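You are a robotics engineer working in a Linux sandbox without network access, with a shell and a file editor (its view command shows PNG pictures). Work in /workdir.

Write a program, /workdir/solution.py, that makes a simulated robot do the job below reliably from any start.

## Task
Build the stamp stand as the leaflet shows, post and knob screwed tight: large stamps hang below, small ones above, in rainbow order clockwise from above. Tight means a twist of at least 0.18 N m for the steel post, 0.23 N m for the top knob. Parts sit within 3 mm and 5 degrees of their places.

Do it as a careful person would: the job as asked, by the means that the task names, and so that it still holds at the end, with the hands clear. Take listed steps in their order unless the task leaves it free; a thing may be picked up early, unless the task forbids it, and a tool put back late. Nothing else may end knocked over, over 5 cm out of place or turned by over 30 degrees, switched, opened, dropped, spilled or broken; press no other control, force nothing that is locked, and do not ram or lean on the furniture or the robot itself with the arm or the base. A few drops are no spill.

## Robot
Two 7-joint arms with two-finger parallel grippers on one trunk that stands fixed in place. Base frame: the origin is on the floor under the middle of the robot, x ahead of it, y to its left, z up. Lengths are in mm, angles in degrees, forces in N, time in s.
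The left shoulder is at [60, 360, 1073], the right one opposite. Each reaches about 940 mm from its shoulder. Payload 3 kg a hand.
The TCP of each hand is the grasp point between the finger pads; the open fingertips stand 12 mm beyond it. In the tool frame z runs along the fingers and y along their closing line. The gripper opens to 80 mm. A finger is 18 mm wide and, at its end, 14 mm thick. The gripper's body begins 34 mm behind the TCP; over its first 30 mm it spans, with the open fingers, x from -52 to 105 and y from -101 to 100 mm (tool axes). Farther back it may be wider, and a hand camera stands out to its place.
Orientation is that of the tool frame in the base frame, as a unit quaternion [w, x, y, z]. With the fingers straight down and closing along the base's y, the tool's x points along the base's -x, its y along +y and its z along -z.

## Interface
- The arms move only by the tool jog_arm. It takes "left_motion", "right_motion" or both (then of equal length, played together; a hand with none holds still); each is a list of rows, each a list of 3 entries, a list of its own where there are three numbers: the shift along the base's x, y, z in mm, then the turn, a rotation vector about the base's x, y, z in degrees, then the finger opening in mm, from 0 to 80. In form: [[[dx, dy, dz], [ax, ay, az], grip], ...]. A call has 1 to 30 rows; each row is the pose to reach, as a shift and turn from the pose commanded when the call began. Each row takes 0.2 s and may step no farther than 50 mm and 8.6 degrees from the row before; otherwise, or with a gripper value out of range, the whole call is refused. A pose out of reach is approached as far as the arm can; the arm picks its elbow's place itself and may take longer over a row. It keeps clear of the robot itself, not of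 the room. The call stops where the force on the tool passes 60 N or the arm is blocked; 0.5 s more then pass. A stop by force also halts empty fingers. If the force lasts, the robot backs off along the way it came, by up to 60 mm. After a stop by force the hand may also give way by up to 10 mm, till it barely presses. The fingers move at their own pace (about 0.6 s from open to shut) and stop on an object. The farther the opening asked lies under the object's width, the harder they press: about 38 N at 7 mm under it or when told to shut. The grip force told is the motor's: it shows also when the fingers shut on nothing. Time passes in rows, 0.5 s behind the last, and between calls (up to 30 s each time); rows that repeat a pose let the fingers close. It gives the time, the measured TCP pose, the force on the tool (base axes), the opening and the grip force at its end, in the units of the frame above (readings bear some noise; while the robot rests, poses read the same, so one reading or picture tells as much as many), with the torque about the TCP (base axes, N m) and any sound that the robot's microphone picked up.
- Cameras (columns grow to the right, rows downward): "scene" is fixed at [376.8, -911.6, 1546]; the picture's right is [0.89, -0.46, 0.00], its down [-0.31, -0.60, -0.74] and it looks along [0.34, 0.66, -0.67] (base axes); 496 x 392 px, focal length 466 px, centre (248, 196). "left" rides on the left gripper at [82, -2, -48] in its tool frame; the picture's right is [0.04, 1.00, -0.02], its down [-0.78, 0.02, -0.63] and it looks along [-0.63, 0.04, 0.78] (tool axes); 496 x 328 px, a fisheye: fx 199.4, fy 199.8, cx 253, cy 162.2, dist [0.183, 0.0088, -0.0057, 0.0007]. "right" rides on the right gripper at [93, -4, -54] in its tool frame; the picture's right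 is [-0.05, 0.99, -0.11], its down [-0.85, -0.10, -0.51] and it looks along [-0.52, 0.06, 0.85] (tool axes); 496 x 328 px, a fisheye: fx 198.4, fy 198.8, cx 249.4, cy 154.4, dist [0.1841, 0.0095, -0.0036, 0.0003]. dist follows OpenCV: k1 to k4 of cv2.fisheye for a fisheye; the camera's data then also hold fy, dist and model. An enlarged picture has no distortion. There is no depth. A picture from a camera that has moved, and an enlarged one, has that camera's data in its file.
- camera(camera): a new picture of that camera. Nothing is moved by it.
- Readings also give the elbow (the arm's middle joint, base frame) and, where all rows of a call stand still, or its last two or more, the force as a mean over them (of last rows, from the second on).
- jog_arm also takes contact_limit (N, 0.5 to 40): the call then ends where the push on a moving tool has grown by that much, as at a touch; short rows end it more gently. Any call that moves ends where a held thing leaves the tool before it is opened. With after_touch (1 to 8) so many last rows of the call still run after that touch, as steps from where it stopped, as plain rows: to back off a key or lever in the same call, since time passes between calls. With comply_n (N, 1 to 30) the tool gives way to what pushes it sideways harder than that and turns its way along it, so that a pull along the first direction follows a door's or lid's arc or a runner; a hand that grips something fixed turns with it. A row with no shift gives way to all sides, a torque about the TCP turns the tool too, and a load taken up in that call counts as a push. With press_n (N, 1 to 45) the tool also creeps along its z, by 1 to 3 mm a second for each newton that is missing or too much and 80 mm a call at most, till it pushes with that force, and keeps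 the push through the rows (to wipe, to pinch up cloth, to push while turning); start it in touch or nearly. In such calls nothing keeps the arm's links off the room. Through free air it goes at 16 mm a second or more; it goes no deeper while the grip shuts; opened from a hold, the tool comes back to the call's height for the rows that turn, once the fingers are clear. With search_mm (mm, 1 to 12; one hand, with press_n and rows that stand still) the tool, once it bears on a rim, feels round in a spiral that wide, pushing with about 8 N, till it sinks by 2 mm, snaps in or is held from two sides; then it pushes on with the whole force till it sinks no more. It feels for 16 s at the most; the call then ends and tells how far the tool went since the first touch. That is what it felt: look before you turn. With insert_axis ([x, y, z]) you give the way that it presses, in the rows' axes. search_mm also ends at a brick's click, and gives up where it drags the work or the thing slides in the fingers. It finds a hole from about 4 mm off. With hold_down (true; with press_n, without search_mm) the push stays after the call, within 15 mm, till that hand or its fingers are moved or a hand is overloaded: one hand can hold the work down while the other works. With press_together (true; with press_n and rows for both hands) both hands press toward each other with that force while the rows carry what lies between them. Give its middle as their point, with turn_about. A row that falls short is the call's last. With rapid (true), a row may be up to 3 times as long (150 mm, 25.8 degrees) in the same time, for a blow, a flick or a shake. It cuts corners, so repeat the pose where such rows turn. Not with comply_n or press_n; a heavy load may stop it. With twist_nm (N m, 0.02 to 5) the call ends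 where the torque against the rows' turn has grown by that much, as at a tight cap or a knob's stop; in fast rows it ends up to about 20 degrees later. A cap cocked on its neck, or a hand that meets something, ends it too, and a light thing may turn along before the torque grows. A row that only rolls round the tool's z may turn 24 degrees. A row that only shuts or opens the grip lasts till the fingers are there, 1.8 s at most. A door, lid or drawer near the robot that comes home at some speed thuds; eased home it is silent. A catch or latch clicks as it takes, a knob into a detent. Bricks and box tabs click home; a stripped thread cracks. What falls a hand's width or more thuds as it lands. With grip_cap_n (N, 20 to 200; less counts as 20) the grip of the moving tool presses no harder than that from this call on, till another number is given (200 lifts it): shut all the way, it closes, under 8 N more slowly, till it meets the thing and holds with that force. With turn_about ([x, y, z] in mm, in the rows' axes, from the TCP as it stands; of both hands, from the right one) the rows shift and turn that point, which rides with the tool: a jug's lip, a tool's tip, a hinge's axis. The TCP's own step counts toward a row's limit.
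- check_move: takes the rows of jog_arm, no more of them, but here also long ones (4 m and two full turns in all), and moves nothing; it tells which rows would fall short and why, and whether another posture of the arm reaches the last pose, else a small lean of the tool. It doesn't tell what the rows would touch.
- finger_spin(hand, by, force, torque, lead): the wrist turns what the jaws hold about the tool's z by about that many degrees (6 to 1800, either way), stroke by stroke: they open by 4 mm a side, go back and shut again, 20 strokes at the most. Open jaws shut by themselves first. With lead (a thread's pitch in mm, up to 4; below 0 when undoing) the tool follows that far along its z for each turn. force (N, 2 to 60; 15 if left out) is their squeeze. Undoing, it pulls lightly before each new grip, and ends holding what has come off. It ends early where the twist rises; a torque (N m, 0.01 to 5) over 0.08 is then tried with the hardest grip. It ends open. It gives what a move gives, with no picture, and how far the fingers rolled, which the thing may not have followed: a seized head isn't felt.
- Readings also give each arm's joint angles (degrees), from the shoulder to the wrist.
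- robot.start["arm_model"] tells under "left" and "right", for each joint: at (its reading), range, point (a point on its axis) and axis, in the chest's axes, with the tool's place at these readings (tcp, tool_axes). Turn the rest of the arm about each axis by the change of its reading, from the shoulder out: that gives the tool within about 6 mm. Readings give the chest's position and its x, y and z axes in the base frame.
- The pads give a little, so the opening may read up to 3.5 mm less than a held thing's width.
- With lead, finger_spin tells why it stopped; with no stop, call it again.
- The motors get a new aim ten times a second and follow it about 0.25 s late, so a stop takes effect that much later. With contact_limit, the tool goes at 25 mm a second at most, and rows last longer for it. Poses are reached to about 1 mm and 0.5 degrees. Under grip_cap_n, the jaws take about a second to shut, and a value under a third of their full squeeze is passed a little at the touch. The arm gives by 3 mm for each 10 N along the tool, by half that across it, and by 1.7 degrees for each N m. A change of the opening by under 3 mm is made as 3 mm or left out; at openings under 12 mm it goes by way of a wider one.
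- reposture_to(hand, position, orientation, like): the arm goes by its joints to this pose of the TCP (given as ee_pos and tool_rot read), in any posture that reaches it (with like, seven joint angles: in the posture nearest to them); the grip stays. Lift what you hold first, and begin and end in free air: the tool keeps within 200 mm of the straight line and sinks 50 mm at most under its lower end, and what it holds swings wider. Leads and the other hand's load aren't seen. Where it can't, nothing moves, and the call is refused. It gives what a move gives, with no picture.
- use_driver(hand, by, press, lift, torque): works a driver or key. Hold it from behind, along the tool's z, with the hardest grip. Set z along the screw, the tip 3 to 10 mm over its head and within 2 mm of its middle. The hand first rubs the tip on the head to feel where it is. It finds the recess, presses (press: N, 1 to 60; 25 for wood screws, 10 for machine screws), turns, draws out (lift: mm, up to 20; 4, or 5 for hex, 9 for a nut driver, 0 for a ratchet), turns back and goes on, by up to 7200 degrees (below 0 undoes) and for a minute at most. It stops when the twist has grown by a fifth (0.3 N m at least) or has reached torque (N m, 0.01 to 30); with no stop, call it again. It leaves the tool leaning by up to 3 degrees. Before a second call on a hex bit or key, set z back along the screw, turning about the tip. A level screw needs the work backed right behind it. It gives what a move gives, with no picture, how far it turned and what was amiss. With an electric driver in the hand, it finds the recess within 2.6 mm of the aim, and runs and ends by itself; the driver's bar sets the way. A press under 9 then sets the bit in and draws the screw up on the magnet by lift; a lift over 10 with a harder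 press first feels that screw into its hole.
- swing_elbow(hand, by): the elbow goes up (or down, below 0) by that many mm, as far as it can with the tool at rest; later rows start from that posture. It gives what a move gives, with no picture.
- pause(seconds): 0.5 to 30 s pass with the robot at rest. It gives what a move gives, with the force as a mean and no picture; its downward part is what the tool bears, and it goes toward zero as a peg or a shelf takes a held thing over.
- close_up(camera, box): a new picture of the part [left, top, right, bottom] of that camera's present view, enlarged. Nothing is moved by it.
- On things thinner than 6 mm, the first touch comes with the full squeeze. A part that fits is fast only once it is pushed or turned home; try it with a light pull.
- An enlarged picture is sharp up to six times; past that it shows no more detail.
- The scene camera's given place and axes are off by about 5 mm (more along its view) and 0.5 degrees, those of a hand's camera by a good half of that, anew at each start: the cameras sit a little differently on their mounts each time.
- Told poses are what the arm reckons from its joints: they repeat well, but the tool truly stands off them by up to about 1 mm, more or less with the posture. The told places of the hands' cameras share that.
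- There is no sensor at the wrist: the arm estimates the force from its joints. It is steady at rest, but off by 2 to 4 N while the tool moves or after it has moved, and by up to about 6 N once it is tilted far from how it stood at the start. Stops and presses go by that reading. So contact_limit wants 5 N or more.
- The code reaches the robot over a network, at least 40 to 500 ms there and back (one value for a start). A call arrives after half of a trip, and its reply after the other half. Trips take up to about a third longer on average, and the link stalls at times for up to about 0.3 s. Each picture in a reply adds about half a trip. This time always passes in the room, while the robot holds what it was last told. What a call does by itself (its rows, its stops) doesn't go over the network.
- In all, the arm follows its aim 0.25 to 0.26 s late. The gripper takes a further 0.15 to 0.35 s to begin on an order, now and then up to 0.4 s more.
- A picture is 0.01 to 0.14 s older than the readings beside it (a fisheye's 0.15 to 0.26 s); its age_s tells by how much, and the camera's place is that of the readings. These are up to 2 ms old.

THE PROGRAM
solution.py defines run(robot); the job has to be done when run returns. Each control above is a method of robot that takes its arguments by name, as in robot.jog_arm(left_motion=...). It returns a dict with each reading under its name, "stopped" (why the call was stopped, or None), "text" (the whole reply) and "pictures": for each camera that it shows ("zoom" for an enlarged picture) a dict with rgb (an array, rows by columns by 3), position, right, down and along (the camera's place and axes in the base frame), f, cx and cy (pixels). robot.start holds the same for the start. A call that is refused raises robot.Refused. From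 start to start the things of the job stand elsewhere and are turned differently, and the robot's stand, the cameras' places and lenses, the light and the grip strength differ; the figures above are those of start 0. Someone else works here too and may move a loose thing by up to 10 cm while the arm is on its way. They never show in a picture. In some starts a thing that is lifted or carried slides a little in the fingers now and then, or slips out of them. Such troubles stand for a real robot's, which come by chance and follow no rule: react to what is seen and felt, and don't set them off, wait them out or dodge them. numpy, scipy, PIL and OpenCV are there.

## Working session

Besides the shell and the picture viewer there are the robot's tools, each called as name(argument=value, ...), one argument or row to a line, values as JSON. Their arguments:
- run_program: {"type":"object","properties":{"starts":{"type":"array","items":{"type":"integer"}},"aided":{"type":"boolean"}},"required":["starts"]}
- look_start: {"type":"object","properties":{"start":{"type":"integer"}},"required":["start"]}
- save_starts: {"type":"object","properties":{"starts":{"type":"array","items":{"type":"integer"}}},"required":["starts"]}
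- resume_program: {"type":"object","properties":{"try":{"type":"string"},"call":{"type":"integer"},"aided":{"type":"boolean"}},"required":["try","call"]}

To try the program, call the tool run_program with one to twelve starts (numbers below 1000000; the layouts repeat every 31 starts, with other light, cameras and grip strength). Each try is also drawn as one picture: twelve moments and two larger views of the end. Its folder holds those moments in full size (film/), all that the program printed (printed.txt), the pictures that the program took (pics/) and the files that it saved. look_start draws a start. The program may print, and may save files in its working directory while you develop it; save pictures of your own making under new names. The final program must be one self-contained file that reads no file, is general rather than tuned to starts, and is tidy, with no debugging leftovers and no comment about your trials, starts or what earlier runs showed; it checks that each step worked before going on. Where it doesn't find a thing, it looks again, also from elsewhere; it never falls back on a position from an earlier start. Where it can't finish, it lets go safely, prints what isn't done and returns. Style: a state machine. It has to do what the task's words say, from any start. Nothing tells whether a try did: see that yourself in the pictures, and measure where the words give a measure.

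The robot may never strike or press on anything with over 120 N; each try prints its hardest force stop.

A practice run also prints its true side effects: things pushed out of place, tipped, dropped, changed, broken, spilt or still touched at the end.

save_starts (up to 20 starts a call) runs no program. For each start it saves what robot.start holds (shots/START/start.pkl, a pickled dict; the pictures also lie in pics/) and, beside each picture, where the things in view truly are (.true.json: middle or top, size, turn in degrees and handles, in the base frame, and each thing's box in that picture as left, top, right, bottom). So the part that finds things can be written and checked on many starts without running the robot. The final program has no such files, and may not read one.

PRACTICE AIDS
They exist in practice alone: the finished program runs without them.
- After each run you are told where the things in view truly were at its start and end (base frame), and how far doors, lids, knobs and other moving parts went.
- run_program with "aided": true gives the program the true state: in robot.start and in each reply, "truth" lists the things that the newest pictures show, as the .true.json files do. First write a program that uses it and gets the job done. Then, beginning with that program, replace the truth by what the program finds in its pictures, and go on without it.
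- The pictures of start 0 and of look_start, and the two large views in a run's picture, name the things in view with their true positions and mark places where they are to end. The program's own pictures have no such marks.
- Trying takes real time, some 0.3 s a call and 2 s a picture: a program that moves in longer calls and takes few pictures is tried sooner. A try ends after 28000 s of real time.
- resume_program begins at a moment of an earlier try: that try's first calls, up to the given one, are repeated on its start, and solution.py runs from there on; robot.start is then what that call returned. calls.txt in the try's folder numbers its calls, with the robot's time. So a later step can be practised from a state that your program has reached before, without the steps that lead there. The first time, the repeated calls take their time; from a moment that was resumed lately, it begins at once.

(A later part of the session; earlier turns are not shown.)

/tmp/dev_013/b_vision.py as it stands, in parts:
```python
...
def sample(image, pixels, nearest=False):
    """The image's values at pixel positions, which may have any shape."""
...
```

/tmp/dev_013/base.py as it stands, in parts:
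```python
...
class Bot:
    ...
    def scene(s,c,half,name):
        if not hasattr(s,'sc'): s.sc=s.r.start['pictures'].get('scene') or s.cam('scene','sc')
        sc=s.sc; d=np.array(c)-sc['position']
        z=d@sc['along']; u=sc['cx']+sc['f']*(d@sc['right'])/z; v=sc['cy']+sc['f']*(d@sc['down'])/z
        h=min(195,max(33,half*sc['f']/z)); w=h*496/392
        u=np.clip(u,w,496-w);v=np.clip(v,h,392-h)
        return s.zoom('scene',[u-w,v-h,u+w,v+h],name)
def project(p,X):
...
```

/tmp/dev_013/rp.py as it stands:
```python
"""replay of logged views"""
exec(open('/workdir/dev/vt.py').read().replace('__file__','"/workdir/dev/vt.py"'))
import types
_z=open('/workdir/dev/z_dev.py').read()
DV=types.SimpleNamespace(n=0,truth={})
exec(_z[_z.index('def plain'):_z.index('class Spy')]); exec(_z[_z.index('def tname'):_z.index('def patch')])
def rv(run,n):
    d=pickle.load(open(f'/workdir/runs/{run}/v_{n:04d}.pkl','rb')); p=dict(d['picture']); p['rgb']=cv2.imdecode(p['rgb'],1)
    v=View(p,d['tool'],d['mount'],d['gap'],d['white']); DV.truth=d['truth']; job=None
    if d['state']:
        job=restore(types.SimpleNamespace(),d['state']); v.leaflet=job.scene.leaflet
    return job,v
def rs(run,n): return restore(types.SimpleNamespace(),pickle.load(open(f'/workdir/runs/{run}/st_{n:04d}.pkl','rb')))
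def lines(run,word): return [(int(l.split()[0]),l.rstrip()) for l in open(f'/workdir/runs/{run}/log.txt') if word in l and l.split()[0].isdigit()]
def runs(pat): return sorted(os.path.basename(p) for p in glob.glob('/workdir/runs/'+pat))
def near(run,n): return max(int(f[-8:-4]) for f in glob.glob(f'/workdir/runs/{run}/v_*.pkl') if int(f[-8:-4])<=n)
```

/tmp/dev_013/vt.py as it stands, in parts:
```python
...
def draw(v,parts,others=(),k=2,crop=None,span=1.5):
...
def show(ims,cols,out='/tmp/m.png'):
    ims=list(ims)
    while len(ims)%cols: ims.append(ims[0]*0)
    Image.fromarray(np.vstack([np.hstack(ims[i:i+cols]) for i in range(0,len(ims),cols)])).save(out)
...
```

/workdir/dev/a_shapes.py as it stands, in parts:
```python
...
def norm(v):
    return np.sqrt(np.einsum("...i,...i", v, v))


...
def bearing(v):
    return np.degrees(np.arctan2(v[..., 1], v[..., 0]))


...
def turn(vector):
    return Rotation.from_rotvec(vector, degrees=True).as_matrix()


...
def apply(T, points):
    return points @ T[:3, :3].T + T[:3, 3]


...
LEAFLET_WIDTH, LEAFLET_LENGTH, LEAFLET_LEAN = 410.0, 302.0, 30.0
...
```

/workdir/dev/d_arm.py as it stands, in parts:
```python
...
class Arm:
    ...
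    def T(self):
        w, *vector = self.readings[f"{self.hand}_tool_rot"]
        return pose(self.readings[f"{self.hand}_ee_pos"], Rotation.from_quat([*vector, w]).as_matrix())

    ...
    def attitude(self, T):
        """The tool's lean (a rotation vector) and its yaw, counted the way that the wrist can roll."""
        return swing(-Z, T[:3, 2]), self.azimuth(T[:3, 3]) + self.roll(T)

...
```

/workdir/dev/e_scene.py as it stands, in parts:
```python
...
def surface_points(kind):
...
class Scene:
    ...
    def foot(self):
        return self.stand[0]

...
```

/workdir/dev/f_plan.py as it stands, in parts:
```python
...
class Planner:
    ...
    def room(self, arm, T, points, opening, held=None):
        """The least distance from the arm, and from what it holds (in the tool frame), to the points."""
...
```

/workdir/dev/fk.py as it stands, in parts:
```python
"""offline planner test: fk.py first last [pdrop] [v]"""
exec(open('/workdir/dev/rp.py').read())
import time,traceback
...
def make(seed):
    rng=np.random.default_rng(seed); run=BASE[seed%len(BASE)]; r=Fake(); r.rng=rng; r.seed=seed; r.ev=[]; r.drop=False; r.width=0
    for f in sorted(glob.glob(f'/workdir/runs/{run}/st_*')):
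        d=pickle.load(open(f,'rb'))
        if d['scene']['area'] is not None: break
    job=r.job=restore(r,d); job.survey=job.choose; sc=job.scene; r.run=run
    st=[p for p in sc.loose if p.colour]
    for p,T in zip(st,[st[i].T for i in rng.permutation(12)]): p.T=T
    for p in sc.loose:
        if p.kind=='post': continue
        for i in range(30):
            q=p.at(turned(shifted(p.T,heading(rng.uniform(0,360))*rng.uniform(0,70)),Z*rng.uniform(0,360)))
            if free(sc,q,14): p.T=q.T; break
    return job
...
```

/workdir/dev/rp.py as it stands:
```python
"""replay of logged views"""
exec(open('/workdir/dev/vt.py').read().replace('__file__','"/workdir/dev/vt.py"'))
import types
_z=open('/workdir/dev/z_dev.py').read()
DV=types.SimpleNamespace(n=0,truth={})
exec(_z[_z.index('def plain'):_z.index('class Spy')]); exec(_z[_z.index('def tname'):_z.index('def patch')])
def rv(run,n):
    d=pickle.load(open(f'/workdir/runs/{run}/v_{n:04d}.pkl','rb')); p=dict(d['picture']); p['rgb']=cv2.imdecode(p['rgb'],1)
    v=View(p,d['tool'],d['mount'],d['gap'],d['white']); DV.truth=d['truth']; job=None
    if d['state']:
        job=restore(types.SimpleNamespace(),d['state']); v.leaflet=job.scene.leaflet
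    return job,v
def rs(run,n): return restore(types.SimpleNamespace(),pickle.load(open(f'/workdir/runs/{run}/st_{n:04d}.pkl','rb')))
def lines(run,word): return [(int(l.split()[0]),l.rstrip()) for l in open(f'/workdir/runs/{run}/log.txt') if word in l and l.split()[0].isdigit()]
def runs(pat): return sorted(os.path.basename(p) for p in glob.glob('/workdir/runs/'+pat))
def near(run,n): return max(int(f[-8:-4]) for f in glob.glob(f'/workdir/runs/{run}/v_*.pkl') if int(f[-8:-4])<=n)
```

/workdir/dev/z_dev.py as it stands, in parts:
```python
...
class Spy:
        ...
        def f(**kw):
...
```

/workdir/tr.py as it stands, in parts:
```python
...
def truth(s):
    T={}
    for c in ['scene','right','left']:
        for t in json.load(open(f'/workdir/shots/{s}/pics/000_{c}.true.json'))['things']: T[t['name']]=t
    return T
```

View /tmp/m.png

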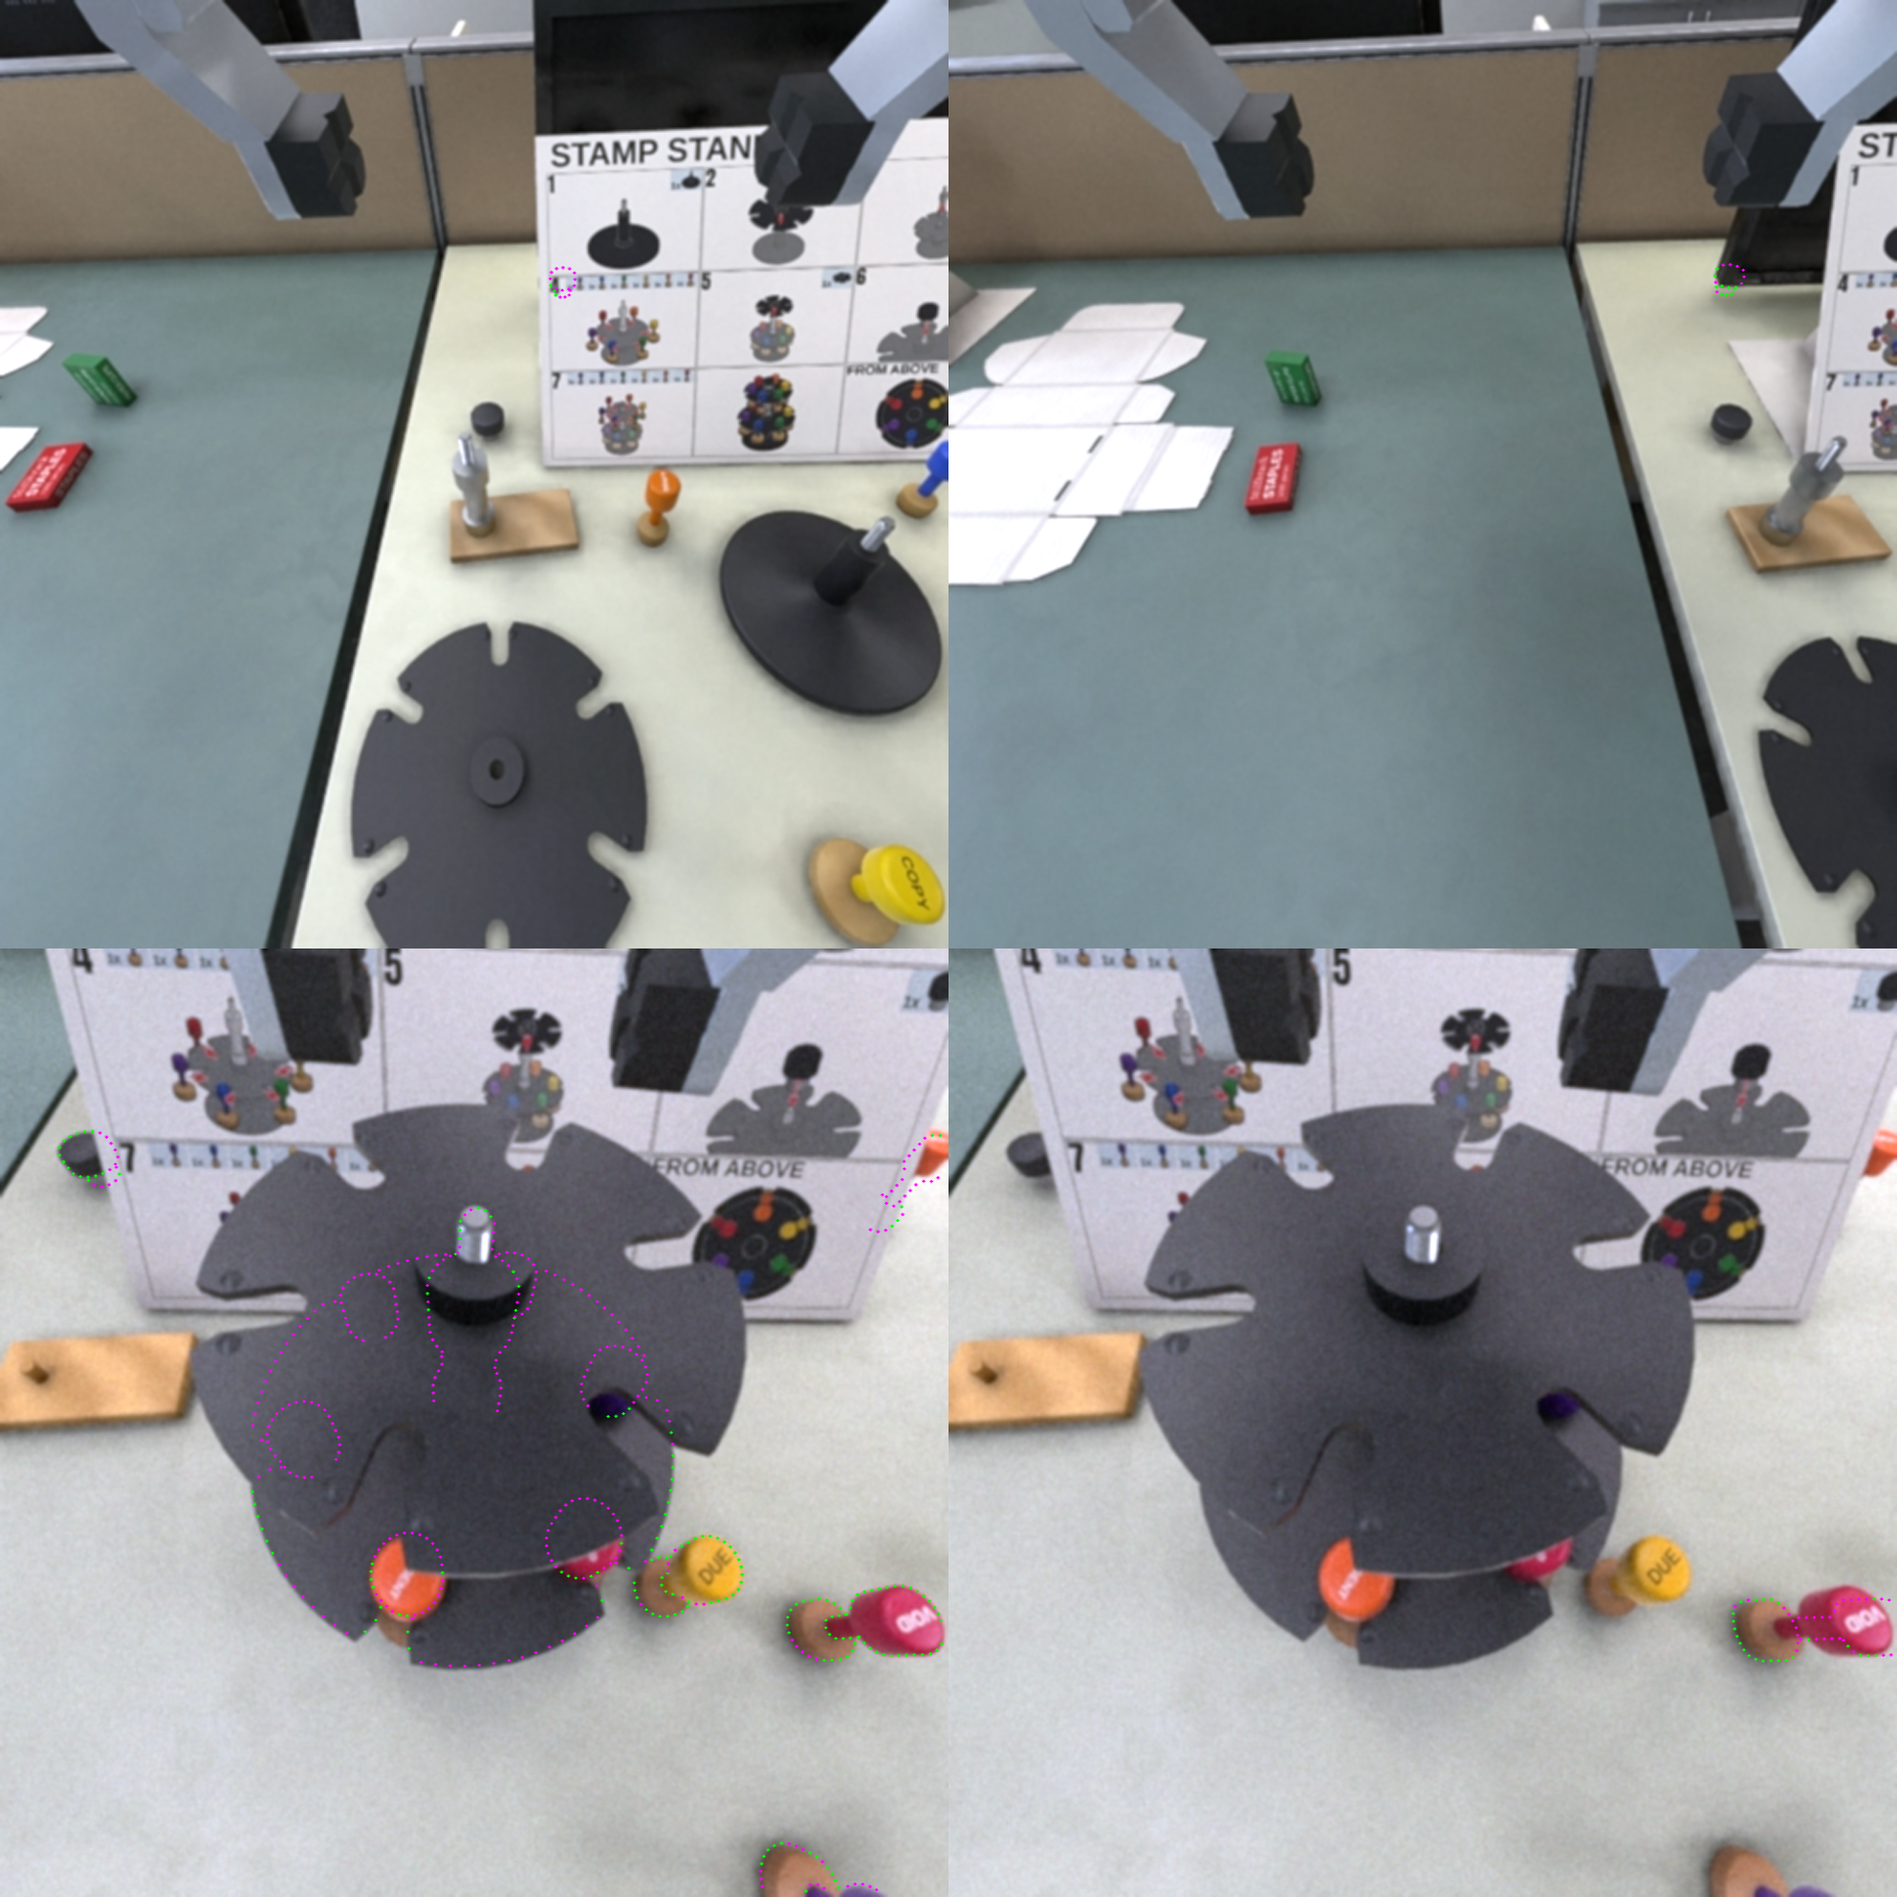

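```bash
cd /workdir/dev; cat > /tmp/t.py <<'E'
exec(open('/workdir/dev/rp.py').read())
ims=[]
for run in runs('015_*'):
    j=rs(run,min(int(f[-8:-4]) for f in glob.glob(f'/workdir/runs/{run}/st_*'))); L=j.scene.leaflet
    n,a=(6,0) if L[1,3]>-125 else (12,1)
    _,v=rv(run,n); v.mount=j.arms[a].mount; im=np.clip(v.rgb*1.3,0,255).astype(np.uint8).copy()
    s=turn(Y*LEAFLET_LEAN)@Z*LEAFLET_LENGTH; w=Y*LEAFLET_WIDTH/2
    cv2.polylines(im,[np.int32(v.project(apply(L,np.array([-w,w,w+s,s-w]))))],True,(255,0,0),1); cv2.putText(im,run[9:],(5,30),0,1,(255,255,0),2)
    ims.append(cv2.resize(im[:330],None,fx=.8,fy=.8,interpolation=cv2.INTER_AREA))
show(ims,4)
E
python3 /tmp/t.py
```

```text
(no output)
```

View /tmp/m.png

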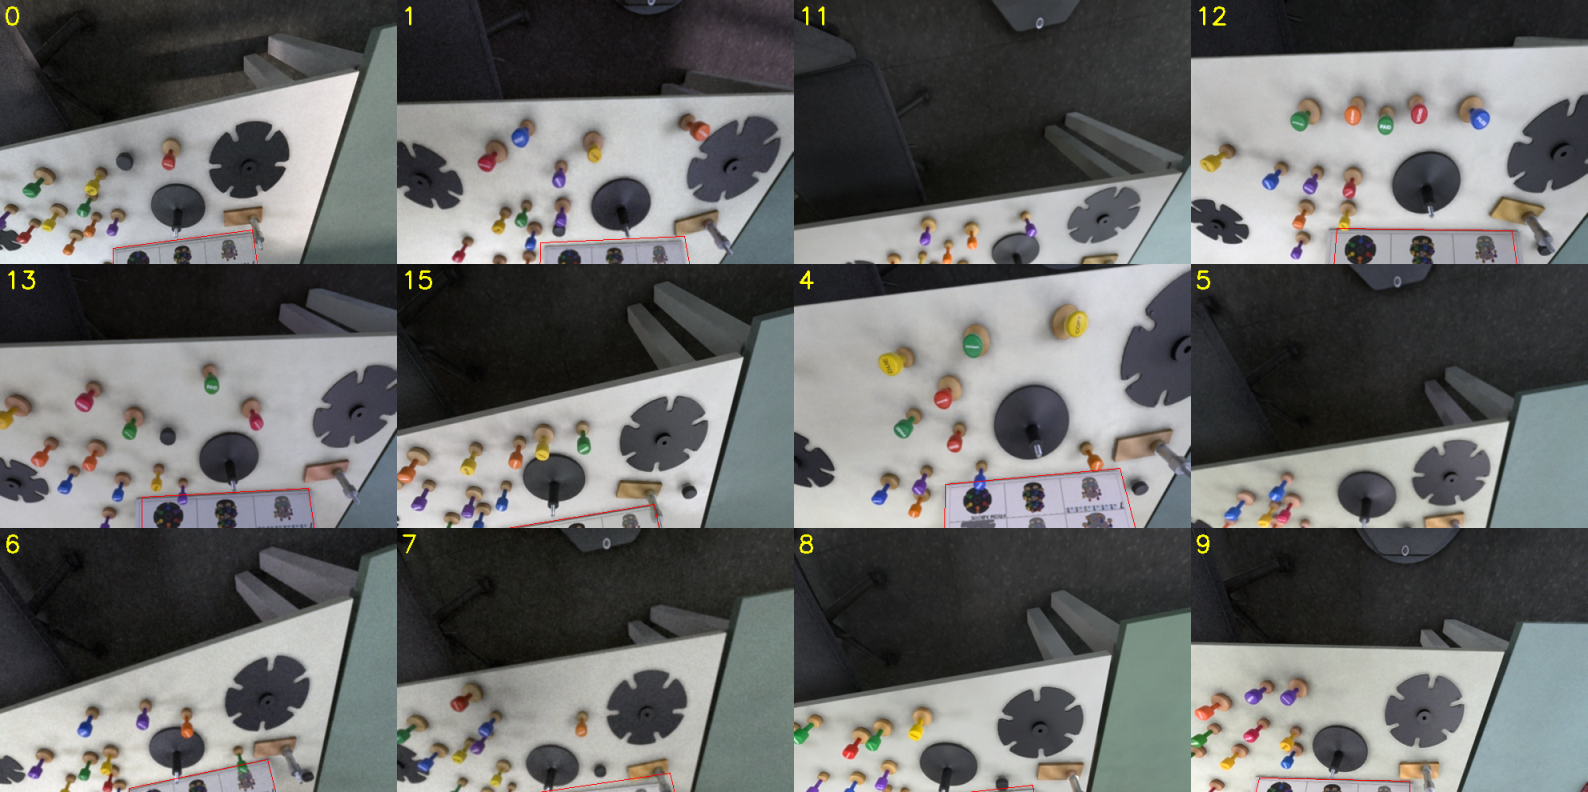

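```bash
cd /workdir/dev; sed -i 's/im\[:330\]/np.ascontiguousarray(im[:215:-1,::-1])/' /tmp/t.py; python3 /tmp/t.py; grep -n 'def draw' -A14 vt.py
```

```text
29:def draw(v,parts,others=(),k=2,crop=None,span=1.5):
30-    im=cv2.resize(np.clip(v.rgb*1.4,0,255).astype('uint8'),None,fx=k,fy=k,interpolation=cv2.INTER_CUBIC)
31-    for p in parts:
32-        o=Outline(p,v,[*parts,*others])
33-        if not len(o.local): continue
34-        o.find_edges(span)
35-        for u,hit in zip(v.project(o.points()),o.hits()):
36-            cv2.circle(im,tuple(int(x) for x in (u*k-0.5)*16),16,(0,255,0) if hit else (255,0,255),-1,cv2.LINE_AA,4)
37-    if crop:
38-        c=v.project(parts[0].centre)*k; im=cv2.getRectSubPix(im,(crop,crop),tuple(map(float,np.round(c))))
39-    return im[::-1,::-1]
40-def show(ims,cols,out='/tmp/m.png'):
41-    ims=list(ims)
42-    while len(ims)%cols: ims.append(ims[0]*0)
43-    Image.fromarray(np.vstack([np.hstack(ims[i:i+cols]) for i in range(0,len(ims),cols)])).save(out)
```

View /tmp/m.png

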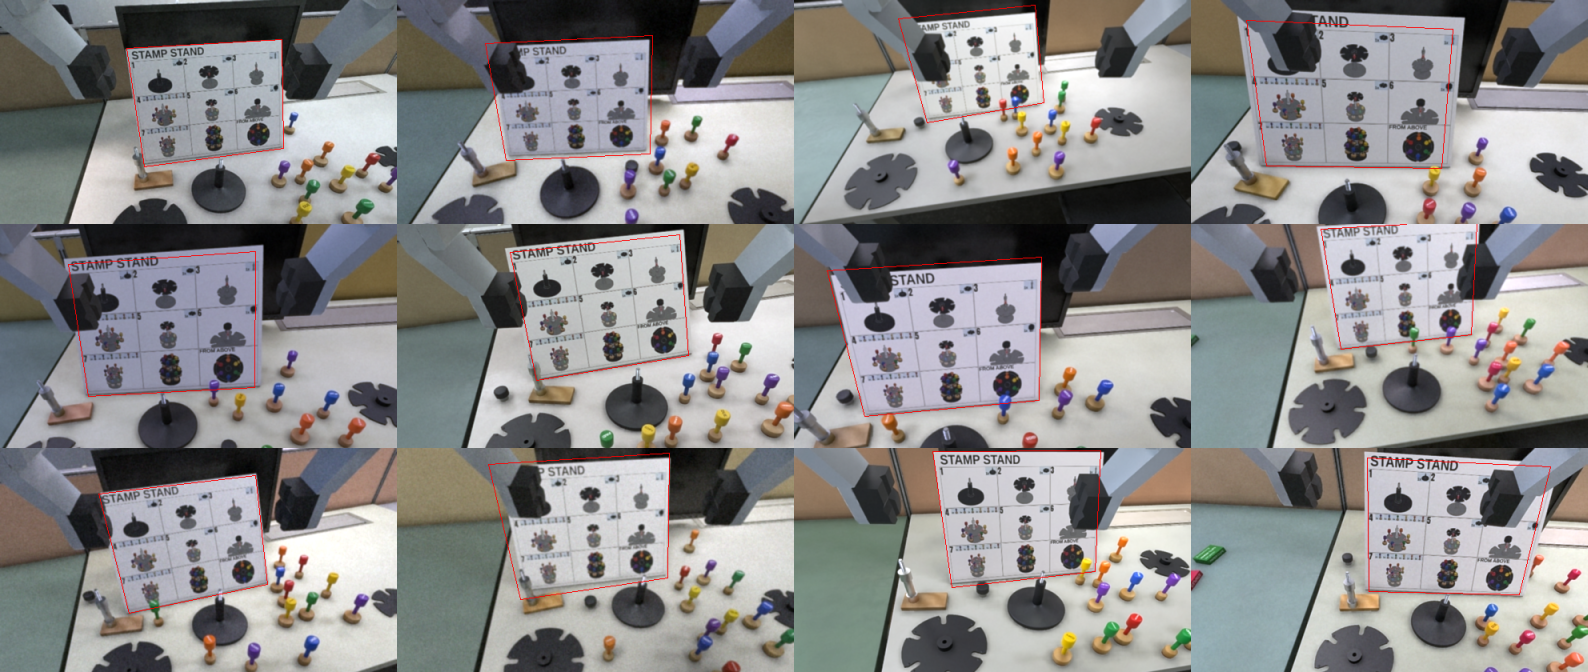

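```bash
cd /workdir/dev; W=330 ./lg 015_start7 57 63 a | grep -v ' stand '; W=400 ./lg 015_start7 85 103 a | grep -E ' [.!] l'; cat > /tmp/t.py <<'E'
exec(open('/workdir/dev/rp.py').read())
for run in runs('015_*'):
    j=rs(run,min(int(f[-8:-4]) for f in glob.glob(f'/workdir/runs/{run}/st_*'))); sc=j.scene
    _,v=rv(run,6); v.mount=j.arms[0].mount
    g=np.stack(np.meshgrid(np.arange(-110,110.),np.arange(-110,110.),[0.],indexing='ij'),-1)[:,:,0]
    m=np.uint8(sample(v.stuff['wood'],v.project(g+sc.block))>0.5); n,lab,st,_=cv2.connectedComponentsWithStats(cv2.morphologyEx(m,cv2.MORPH_OPEN,np.ones((5,5))))
    pts=np.argwhere(np.isin(lab,[k for k in range(1,n) if st[k,4]>150 and norm(_[k]-110)<55]))-110; (c,s,a)=cv2.minAreaRect(np.float32(pts))
    print(run,np.round(c),np.round(s),round(a),'leaf',round(bearing(sc.leaflet[:3,0])),'scale %.2f'%sc.foot.scale, round(sc.block[2]-sc.desk))
E
python3 /tmp/t.py
```

```text
 58 75 . l 27 [400.4,500.9,1114.9] F [0,0.5,1] Mz -0.07 gap 80.1 0.0 q [-26 -34 3 145 2 69 -24] 
 60 81 . r 25 [663.9,37.6,840.3] F [0,-0.3,0.9] Mz 0.35 gap 43.0 0.0 q [-112 -54 137 90 56 46 -56] 
 63 84 ! r 8 (cl 10) [666.2,40.9,826.6] F [2.6,0.3,0.8] Mz 0.29 gap 43.0 0.1 q [-113 -56 137 88 56 47 -55] stopped in row 6: force; the 
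 63 84 TROUBLE Trouble(the fingers met something at the knob)
 63 84 RECOVER knob right
 85 113 . l 1 [670,48.1,780.4] F [0.3,1,0.5] Mz 0.03 gap 28.6 49.9 q [ 10 46 17 102 -28 24 18] 
 86 115 . l 5 [670.7,48.2,820.7] F [0.1,1.4,0.2] Mz -0.08 gap 28.6 50.3 q [ 8 41 19 104 -26 27 16] 
 88 116 . l 5 [614.2,40.1,824.1] F [3.6,11,5.7] Mz 0.04 gap 28.6 50.0 q [ 18 34 11 114 -26 23 48] 
 89 117 . l 1 [614.4,39.5,823.2] F [6,17.2,11.4] Mz 0.42 gap 28.6 50.3 q [ 18 34 11 114 -26 22 48] 
 93 120 . l 1 [614.2,37.2,825.7] F [9.2,20.4,18.2] Mz 0.57 gap 28.6 50.0 q [ 19 34 10 114 -27 22 49] 
 94 120 . l 1 [614.2,36.2,826] F [10.5,24.6,26] Mz 0.65 gap 28.6 50.4 q [ 19 34 10 114 -27 22 48] 
 98 125 . l 13 [456.5,-33.7,804.1] F [0.1,0.9,-0.2] Mz -0.1 gap 28.6 49.8 q [ 28 28 14 128 -41 18 35] 
 102 128 . l 2 [468,-24.2,820.4] F [-0.5,0.2,0.6] Mz -0.05 gap 28.6 49.8 q [ 19 27 20 130 -32 16 28] 
 103 130 . l 8 (cl 6) [468,-23.8,783.1] F [0.4,0.3,0.6] Mz -0.01 gap 28.6 49.4 q [ 23 32 16 128 -36 13 31] 
015_start0 [ -1. -24.] [55. 96.] 11 leaf 12 scale 0.95 11
015_start1 [  2. -26.] [ 56. 102.] 20 leaf 2 scale 1.04 12
015_start11 [ -2. -26.] [ 57. 101.] 9 leaf 15 scale 1.00 12
015_start12 [-11. -22.] [97. 54.] 81 leaf 4 scale 0.96 11
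015_start13 [ -2. -24.] [51. 89.] 5 leaf -1 scale 0.92 11
015_start15 [ -7. -27.] [101.  58.] 86 leaf 13 scale 0.99 12
015_start4 [  4. -29.] [ 56. 104.] 7 leaf 3 scale 1.05 13
015_start5 [ -2. -29.] [ 64. 107.] 10 leaf 9 scale 1.04 13
015_start6 [ -5. -27.] [ 57. 100.] 2 leaf 9 scale 1.00 12
015_start7 [  4. -24.] [57. 99.] 22 leaf 16 scale 0.95 11
015_start8 [ -7. -29.] [ 59. 103.] 2 leaf 12 scale 1.02 12
015_start9 [ 14. -15.] [57. 98.] 8 leaf 6 scale 0.95 11
```

```bash
cd /workdir/dev; W=130 ./lg 015_start7 30 135 | grep -E ' stand |calib'; cat > /tmp/t.py <<'E'
exec(open('/workdir/dev/rp.py').read())
ims=[]
for n in (62,65,91,96):
    job,v=rv('015_start7',n); sc=job.scene; a=job.arm
    print(n,sc.foot.origin,DV.truth['stamp stand foot']['centre'],a.T[:3,3],a.T[:3,2],a.attitude(a.T)[1],[(str(p),round(r)) for p in sc.known for r in [job.planner.room(a,a.T,apply(p.T,surface_points(p.kind)*p.scale),43)] if r<30], job.planner.room(a,a.T,sc.fixed,43))
    ims.append(draw(v,sc.known,k=1))
show(ims,4)
E
python3 /tmp/t.py
```

```text
 34 38 calib small disc 1.00 scale 0.9487 [ 700.8 -445. 759.5] err [-0.2 -0. 1.1] tilt 0 yaw 22.0 dyaw 0.0
 56 63 calib large disc 0.99 scale 0.9518 [518.5 125.8 758.4] err [-0.5 -0.2 -0. ] tilt 0 yaw -54.0 dyaw -0.2
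 91 118 stand foot False 0.13 el 0.44 moved [0. 0. 0.] 0.0 err [63.9 -5.8 0.2] tilt 0 yaw -56.0
 91 118 stand foot False 0.14 el 0.44 moved [0. 0. 0.] 0.0 err [63.9 -5.8 0.2] tilt 0 yaw -56.0
 91 118 stand foot False 0.19 el 0.44 moved [-59.4 -91.2 0. ] 0.0 err [63.9 -5.8 0.2] tilt 0 yaw -56.0
 91 118 stand foot False 0.14 el 0.44 moved [108.9 -85. 0. ] 0.0 err [63.9 -5.8 0.2] tilt 0 yaw -56.0
 91 118 stand foot False 0.19 el 0.44 moved [-59.4 -91.2 0. ] 0.0 err [63.9 -5.8 0.2] tilt 0 yaw -56.0
 91 118 stand foot False 0.14 el 0.44 moved [108.9 -85. 0. ] 0.0 err [63.9 -5.8 0.2] tilt 0 yaw -56.0
 96 121 stand foot False 0.11 el 0.45 moved [0. 0. 0.] 0.0 err [64.9 -4.8 -1.8] tilt 2 yaw -56.0
 96 121 stand foot True 0.62 el 0.60 moved [ 3.4 -16.6 0.3] 0.0 err [-9.5 7.5 -1.5] tilt 2 yaw -56.0
 108 136 stand foot True 0.94 el 0.42 moved [ 9.6 -6.5 0.6] 0.0 err [0.1 0. 1.1] tilt 0 yaw -56.0
 112 139 stand foot True 0.98 el 0.69 moved [-0. 0.1 -0.3] 0.0 err [0.1 0.2 0.8] tilt 0 yaw -56.0
 115 142 stand foot True 0.96 el 0.61 moved [ 0.1 -0.1 -0.3] 0.0 err [0.1 0.1 0.5] tilt 0 yaw -56.0
 130 160 stand foot True 0.95 el 0.90 moved [0.5 0.3 0.4] 0.0 err [0.6 0.4 0.9] tilt 0 yaw -56.0
62 [672.89 -62.77 758.93] [609.0, -57.0, 811.0] [663.8  37.6 840.3] [ 0.11  0.18 -0.98] 57.460034597612314 [] 30.0Traceback (most recent call last):
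  File "/tmp/t.py", line 4, in <module>
    job,v=rv('015_start7',n); sc=job.scene; a=job.arm
          ~~^^^^^^^^^^^^^^^^
  File "<string>", line 8, in rv
FileNotFoundError: [Errno 2] No such file or directory: '/workdir/runs/015_start7/v_0065.pkl'
```

View /tmp/m.png

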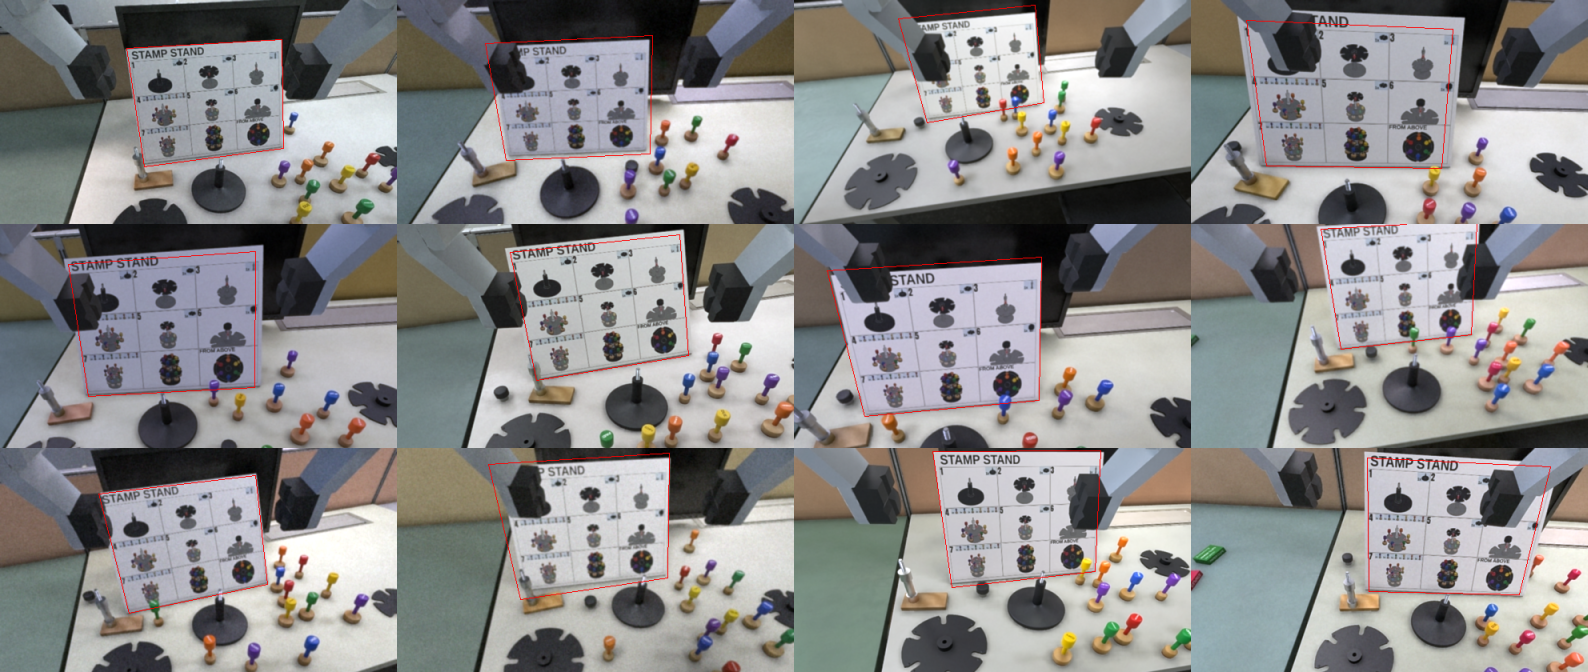

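```bash
cd /workdir/dev && wc -l *.py && cat mk && cat a_shapes.py
```

```text
   231 a_shapes.py
     8 again.py
   331 b_vision.py
    79 base.py
    18 bh.py
    29 bs.py
   212 c_find.py
   181 d_arm.py
    25 e1.py
    39 e2.py
    28 e3.py
    45 e4.py
    38 e5.py
   244 e_scene.py
     4 ed.py
   307 f_plan.py
    96 fk.py
   568 g_job.py
    16 rp.py
    19 t1.py
    42 t10.py
    14 t11.py
    25 t2.py
    51 t3.py
    31 t4.py
    28 t5.py
    30 t6.py
    22 t7.py
     6 t8.py
    37 t9.py
     5 tops.py
    60 vt.py
    18 why.py
    11 x1.py
    16 x2.py
    16 x3.py
    20 x4.py
    10 yaws.py
   106 z_dev.py
  3066 total
#!/bin/bash
# mk [final] | mk [VAR=value ...] [resume=statefile]
cd /workdir/dev
cat a_shapes.py b_vision.py c_find.py d_arm.py e_scene.py f_plan.py g_job.py > ../solution.py
[ "$1" = final ] && exit
cat z_dev.py >> ../solution.py
for a in "$@"; do case $a in resume=*) echo "RESUME='$(base64 -w0 ../runs/${a#resume=})'";; *.py) cat $a;; *) echo "$a";; esac >> ../solution.py; done
python3 -m py_compile ../solution.py; rm -rf ../__pycache__
"""Builds the stamp stand: large disc, post, large stamps, small disc, knob, small stamps.

The parts are found by fitting their outlines to pictures from the hand cameras. Every move is
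checked against a model of the arm and of the things on the desk. A state machine goes through
the leaflet's steps and checks each one before it begins the next.

Lengths are in mm, angles in degrees, forces in N. Poses are 4 x 4 matrices in the base frame.
"""
import collections
import contextlib
import copy
import functools
import itertools

import cv2
import numpy as np
from scipy import ndimage
from scipy.spatial import cKDTree
from scipy.spatial.transform import Rotation

HANDS = ("left", "right")
RAINBOW = ("red", "orange", "yellow", "green", "blue", "purple")
WARM, GREENISH, COLD = (-50.0, 90.0), (90.0, 185.0), (185.0, 310.0)
HUE_FAMILY = dict(zip(RAINBOW, (WARM, WARM, WARM, GREENISH, COLD, COLD)))
USUAL_HUE = dict(zip(RAINBOW, (-5.0, 24.0, 50.0, 137.0, 226.0, 264.0)))
X, Y, Z = np.eye(3)


# ---------------------------------------------------------------- geometry

def norm(v):
    return np.sqrt(np.einsum("...i,...i", v, v))


def unit(v):
    return v / np.maximum(norm(v), 1e-9)[..., None]


def wrap(angle, period=360.0):
    return (angle + period / 2) % period - period / 2


def bearing(v):
    return np.degrees(np.arctan2(v[..., 1], v[..., 0]))


def heading(angle):
    a = np.radians(angle)
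    return np.stack([np.cos(a), np.sin(a), 0 * a], -1)


def angle_between(a, b):
    return np.degrees(np.arccos(np.clip((unit(a) * unit(b)).sum(-1), -1, 1)))


def turn(vector):
    return Rotation.from_rotvec(vector, degrees=True).as_matrix()


def turn_vector(matrix):
    return Rotation.from_matrix(matrix).as_rotvec(degrees=True)


def swing(a, b):
    """The smallest turn, as a rotation vector, that takes direction a to direction b."""
    return unit(np.cross(a, b) + 1e-9 * X) * angle_between(a, b)


def pose(position=(0, 0, 0), rotation=None):
    T = np.eye(4)
    T[:3, 3] = position
    if rotation is not None:
        T[:3, :3] = rotation
    return T


def inverse(T):
    return np.linalg.inv(T)


def apply(T, points):
    return points @ T[:3, :3].T + T[:3, 3]


def shifted(T, shift):
    return pose(T[:3, 3] + shift, T[:3, :3])


def turned(T, vector, about=None):
    """The pose T turned by a rotation vector about a point (its own origin if none is given)."""
    R = turn(vector)
    about = T[:3, 3] if about is None else about
    return pose(about + R @ (T[:3, 3] - about), R @ T[:3, :3])


# ---------------------------------------------------------------- the parts
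# The kit's proportions at scale 1; the scale itself is measured. A part is a stack of convex
# pieces round its z axis, each with a material and a profile of (radius, height) points.

PLATE, HUB_TOP = 4.0, 16.0
SHOULDER, STUD_TOP = 81.3, 110.0
HEAD_UNDER, HEAD_TOP, HEAD_RADIUS = 50.0, 72.0, 11.15
KNOB_UNDER, KNOB_TOP, KNOB_RADIUS = 14.8, 28.9, 15.7
SEAT_DEPTH, SLOT_HALF, MOUTH_DEPTH, MOUTH_HALF = 21.6, 5.9, 6.0, 10.1
THREAD_PITCH, POST_BLOCK = 1.25, 12.0
LEAFLET_WIDTH, LEAFLET_LENGTH, LEAFLET_LEAN = 410.0, 302.0, 30.0


def cylinder(radius, low, high):
    return [(radius, low), (radius, high)]


def stamp_pieces(r):
    return [("wood", [(r - 0.8, 0.0), (r, 3.0), (r, 14.2), (r - 1.5, 16.0), (5.0, 20.0)]),
            ("paint", cylinder(4.28, 20.0, HEAD_UNDER)),
            ("paint", [(9.7, HEAD_UNDER), (HEAD_RADIUS, 50.9), (HEAD_RADIUS, 70.3), (9.8, HEAD_TOP)])]


def disc_pieces(r):
    return [("black", cylinder(r, 0.0, PLATE)), ("black", cylinder(15.0, PLATE, HUB_TOP))]


STUD = ("steel", [(3.95, SHOULDER), (3.95, 107.0), (2.3, STUD_TOP)])
SHAPES = {
    "foot": [("black", [(67.2, 0.0), (68.0, 1.0), (68.0, 7.9), (66.0, 10.6), (14.0, 16.0)]),
             ("black", cylinder(10.9, 16.0, SHOULDER)),
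             STUD],
    "post": [("steel", cylinder(12.3, 0.0, 17.6)),
             ("steel", cylinder(8.9, 17.6, 61.5)),
             ("steel", cylinder(12.3, 61.5, SHOULDER)),
             STUD],
    "knob": [("light", cylinder(10.0, 0.0, KNOB_UNDER)),
             ("black", [(KNOB_RADIUS, KNOB_UNDER), (KNOB_RADIUS, 27.0), (14.8, KNOB_TOP)])],
    "large disc": disc_pieces(84.0),
    "small disc": disc_pieces(70.0),
    "large stamp": stamp_pieces(18.0),
    "small stamp": stamp_pieces(12.0),
}
SCREWED, PLATES = ("post", "knob"), ("foot", "large disc", "small disc")
KEY_PIECE = {"foot": 0, "post": 2, "knob": 1, "large disc": 0, "small disc": 0, "large stamp": 2, "small stamp": 2}
GRIP_PIECE = {**KEY_PIECE, "foot": 1, "large disc": 1, "small disc": 1}


def disc_outline(radius):
    """Points on the rim and in the six slots of a disc, with the outward normal at each."""
    seat = radius - SEAT_DEPTH
    lip = np.array([np.sqrt(radius ** 2 - MOUTH_HALF ** 2), MOUTH_HALF, 0])
    throat = np.array([radius - MOUTH_DEPTH, SLOT_HALF, 0])
    half = [(seat * X + SLOT_HALF * heading(a), -heading(a)) for a in (165.0, 135.0, 105.0)]
    half += [(x * X + SLOT_HALF * Y, -Y) for x in np.linspace(seat + 2, throat[0] - 1.5, 4)]
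    half += [((lip + throat) / 2, unit(np.cross(lip - throat, Z)))]
    half += [(radius * heading(a), heading(a)) for a in np.linspace(bearing(lip) + 2, 28.5, 7)]
    half = np.array(half)
    slot = np.concatenate([half, half * [1, -1, 1]])
    whole = np.concatenate([slot @ turn(Z * 60 * k).T for k in range(6)])
    return whole[:, 0], whole[:, 1]


class Part:
    """One part of the kit, with the pose that it is believed to have."""

    def __init__(self, kind, T, scale, colour=None):
        self.kind, self.T, self.scale, self.colour = kind, T, scale, colour
        self.hues, self.hue, self.score = HUE_FAMILY.get(colour), USUAL_HUE.get(colour), 0.0

    def __str__(self):
        return self.kind.replace(" ", f" {self.colour} ") if self.colour else self.kind

    def at(self, T):
        twin = copy.copy(self)
        twin.T = T
        return twin

    @property
    def origin(self):
        return self.T[:3, 3]

    @property
    def axis(self):
        return self.T[:3, 2]

    @property
    def yaw(self):
        return bearing(self.T[:3, 0])

    @property
    def radius(self):
        return self.scale * max(r for _, profile in SHAPES[self.kind] for r, _ in profile)

    @property
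    def height(self):
        return self.scale * SHAPES[self.kind][-1][1][-1][1]

    @property
    def centre(self):
        return self.origin + self.axis * self.height / 2

    def point(self, height):
        """The point on the axis at a height given in the kit's proportions."""
        return self.origin + self.axis * height * self.scale

    def cylinders(self):
        """The pieces as plain cylinders: material, radius, lower end, upper end."""
        pieces = []
        for material, profile in SHAPES[self.kind]:
            radius = max(r for r, _ in profile)
            heights = [h for r, h in profile if r > 0.5 * radius]
            pieces.append((material, radius * self.scale, heights[0] * self.scale, heights[-1] * self.scale))
        return pieces

    @property
    def grip_width(self):
        return 2 * self.cylinders()[GRIP_PIECE[self.kind]][1]

    @property
    def upright(self):
        return self.axis[2] > 0.9

    @property
    def lowest(self):
        """The height of the part's lowest point."""
        up = self.axis[2]
        return self.origin[2] + min(min(low * up, high * up) - radius * np.sqrt(max(0.0, 1 - up * up))
                                    for _, radius, low, high in self.cylinders())

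    def distance(self, points):
        """The distance of each point from the part, below zero inside it."""
        local = apply(inverse(self.T), points)
        gaps = np.array([(norm(local[..., :2]) - radius, abs(local[..., 2] - (low + high) / 2) - (high - low) / 2)
                         for _, radius, low, high in self.cylinders()])
        return (np.linalg.norm(np.maximum(gaps, 0), axis=1) + np.minimum(gaps.max(1), 0)).min(0)
```

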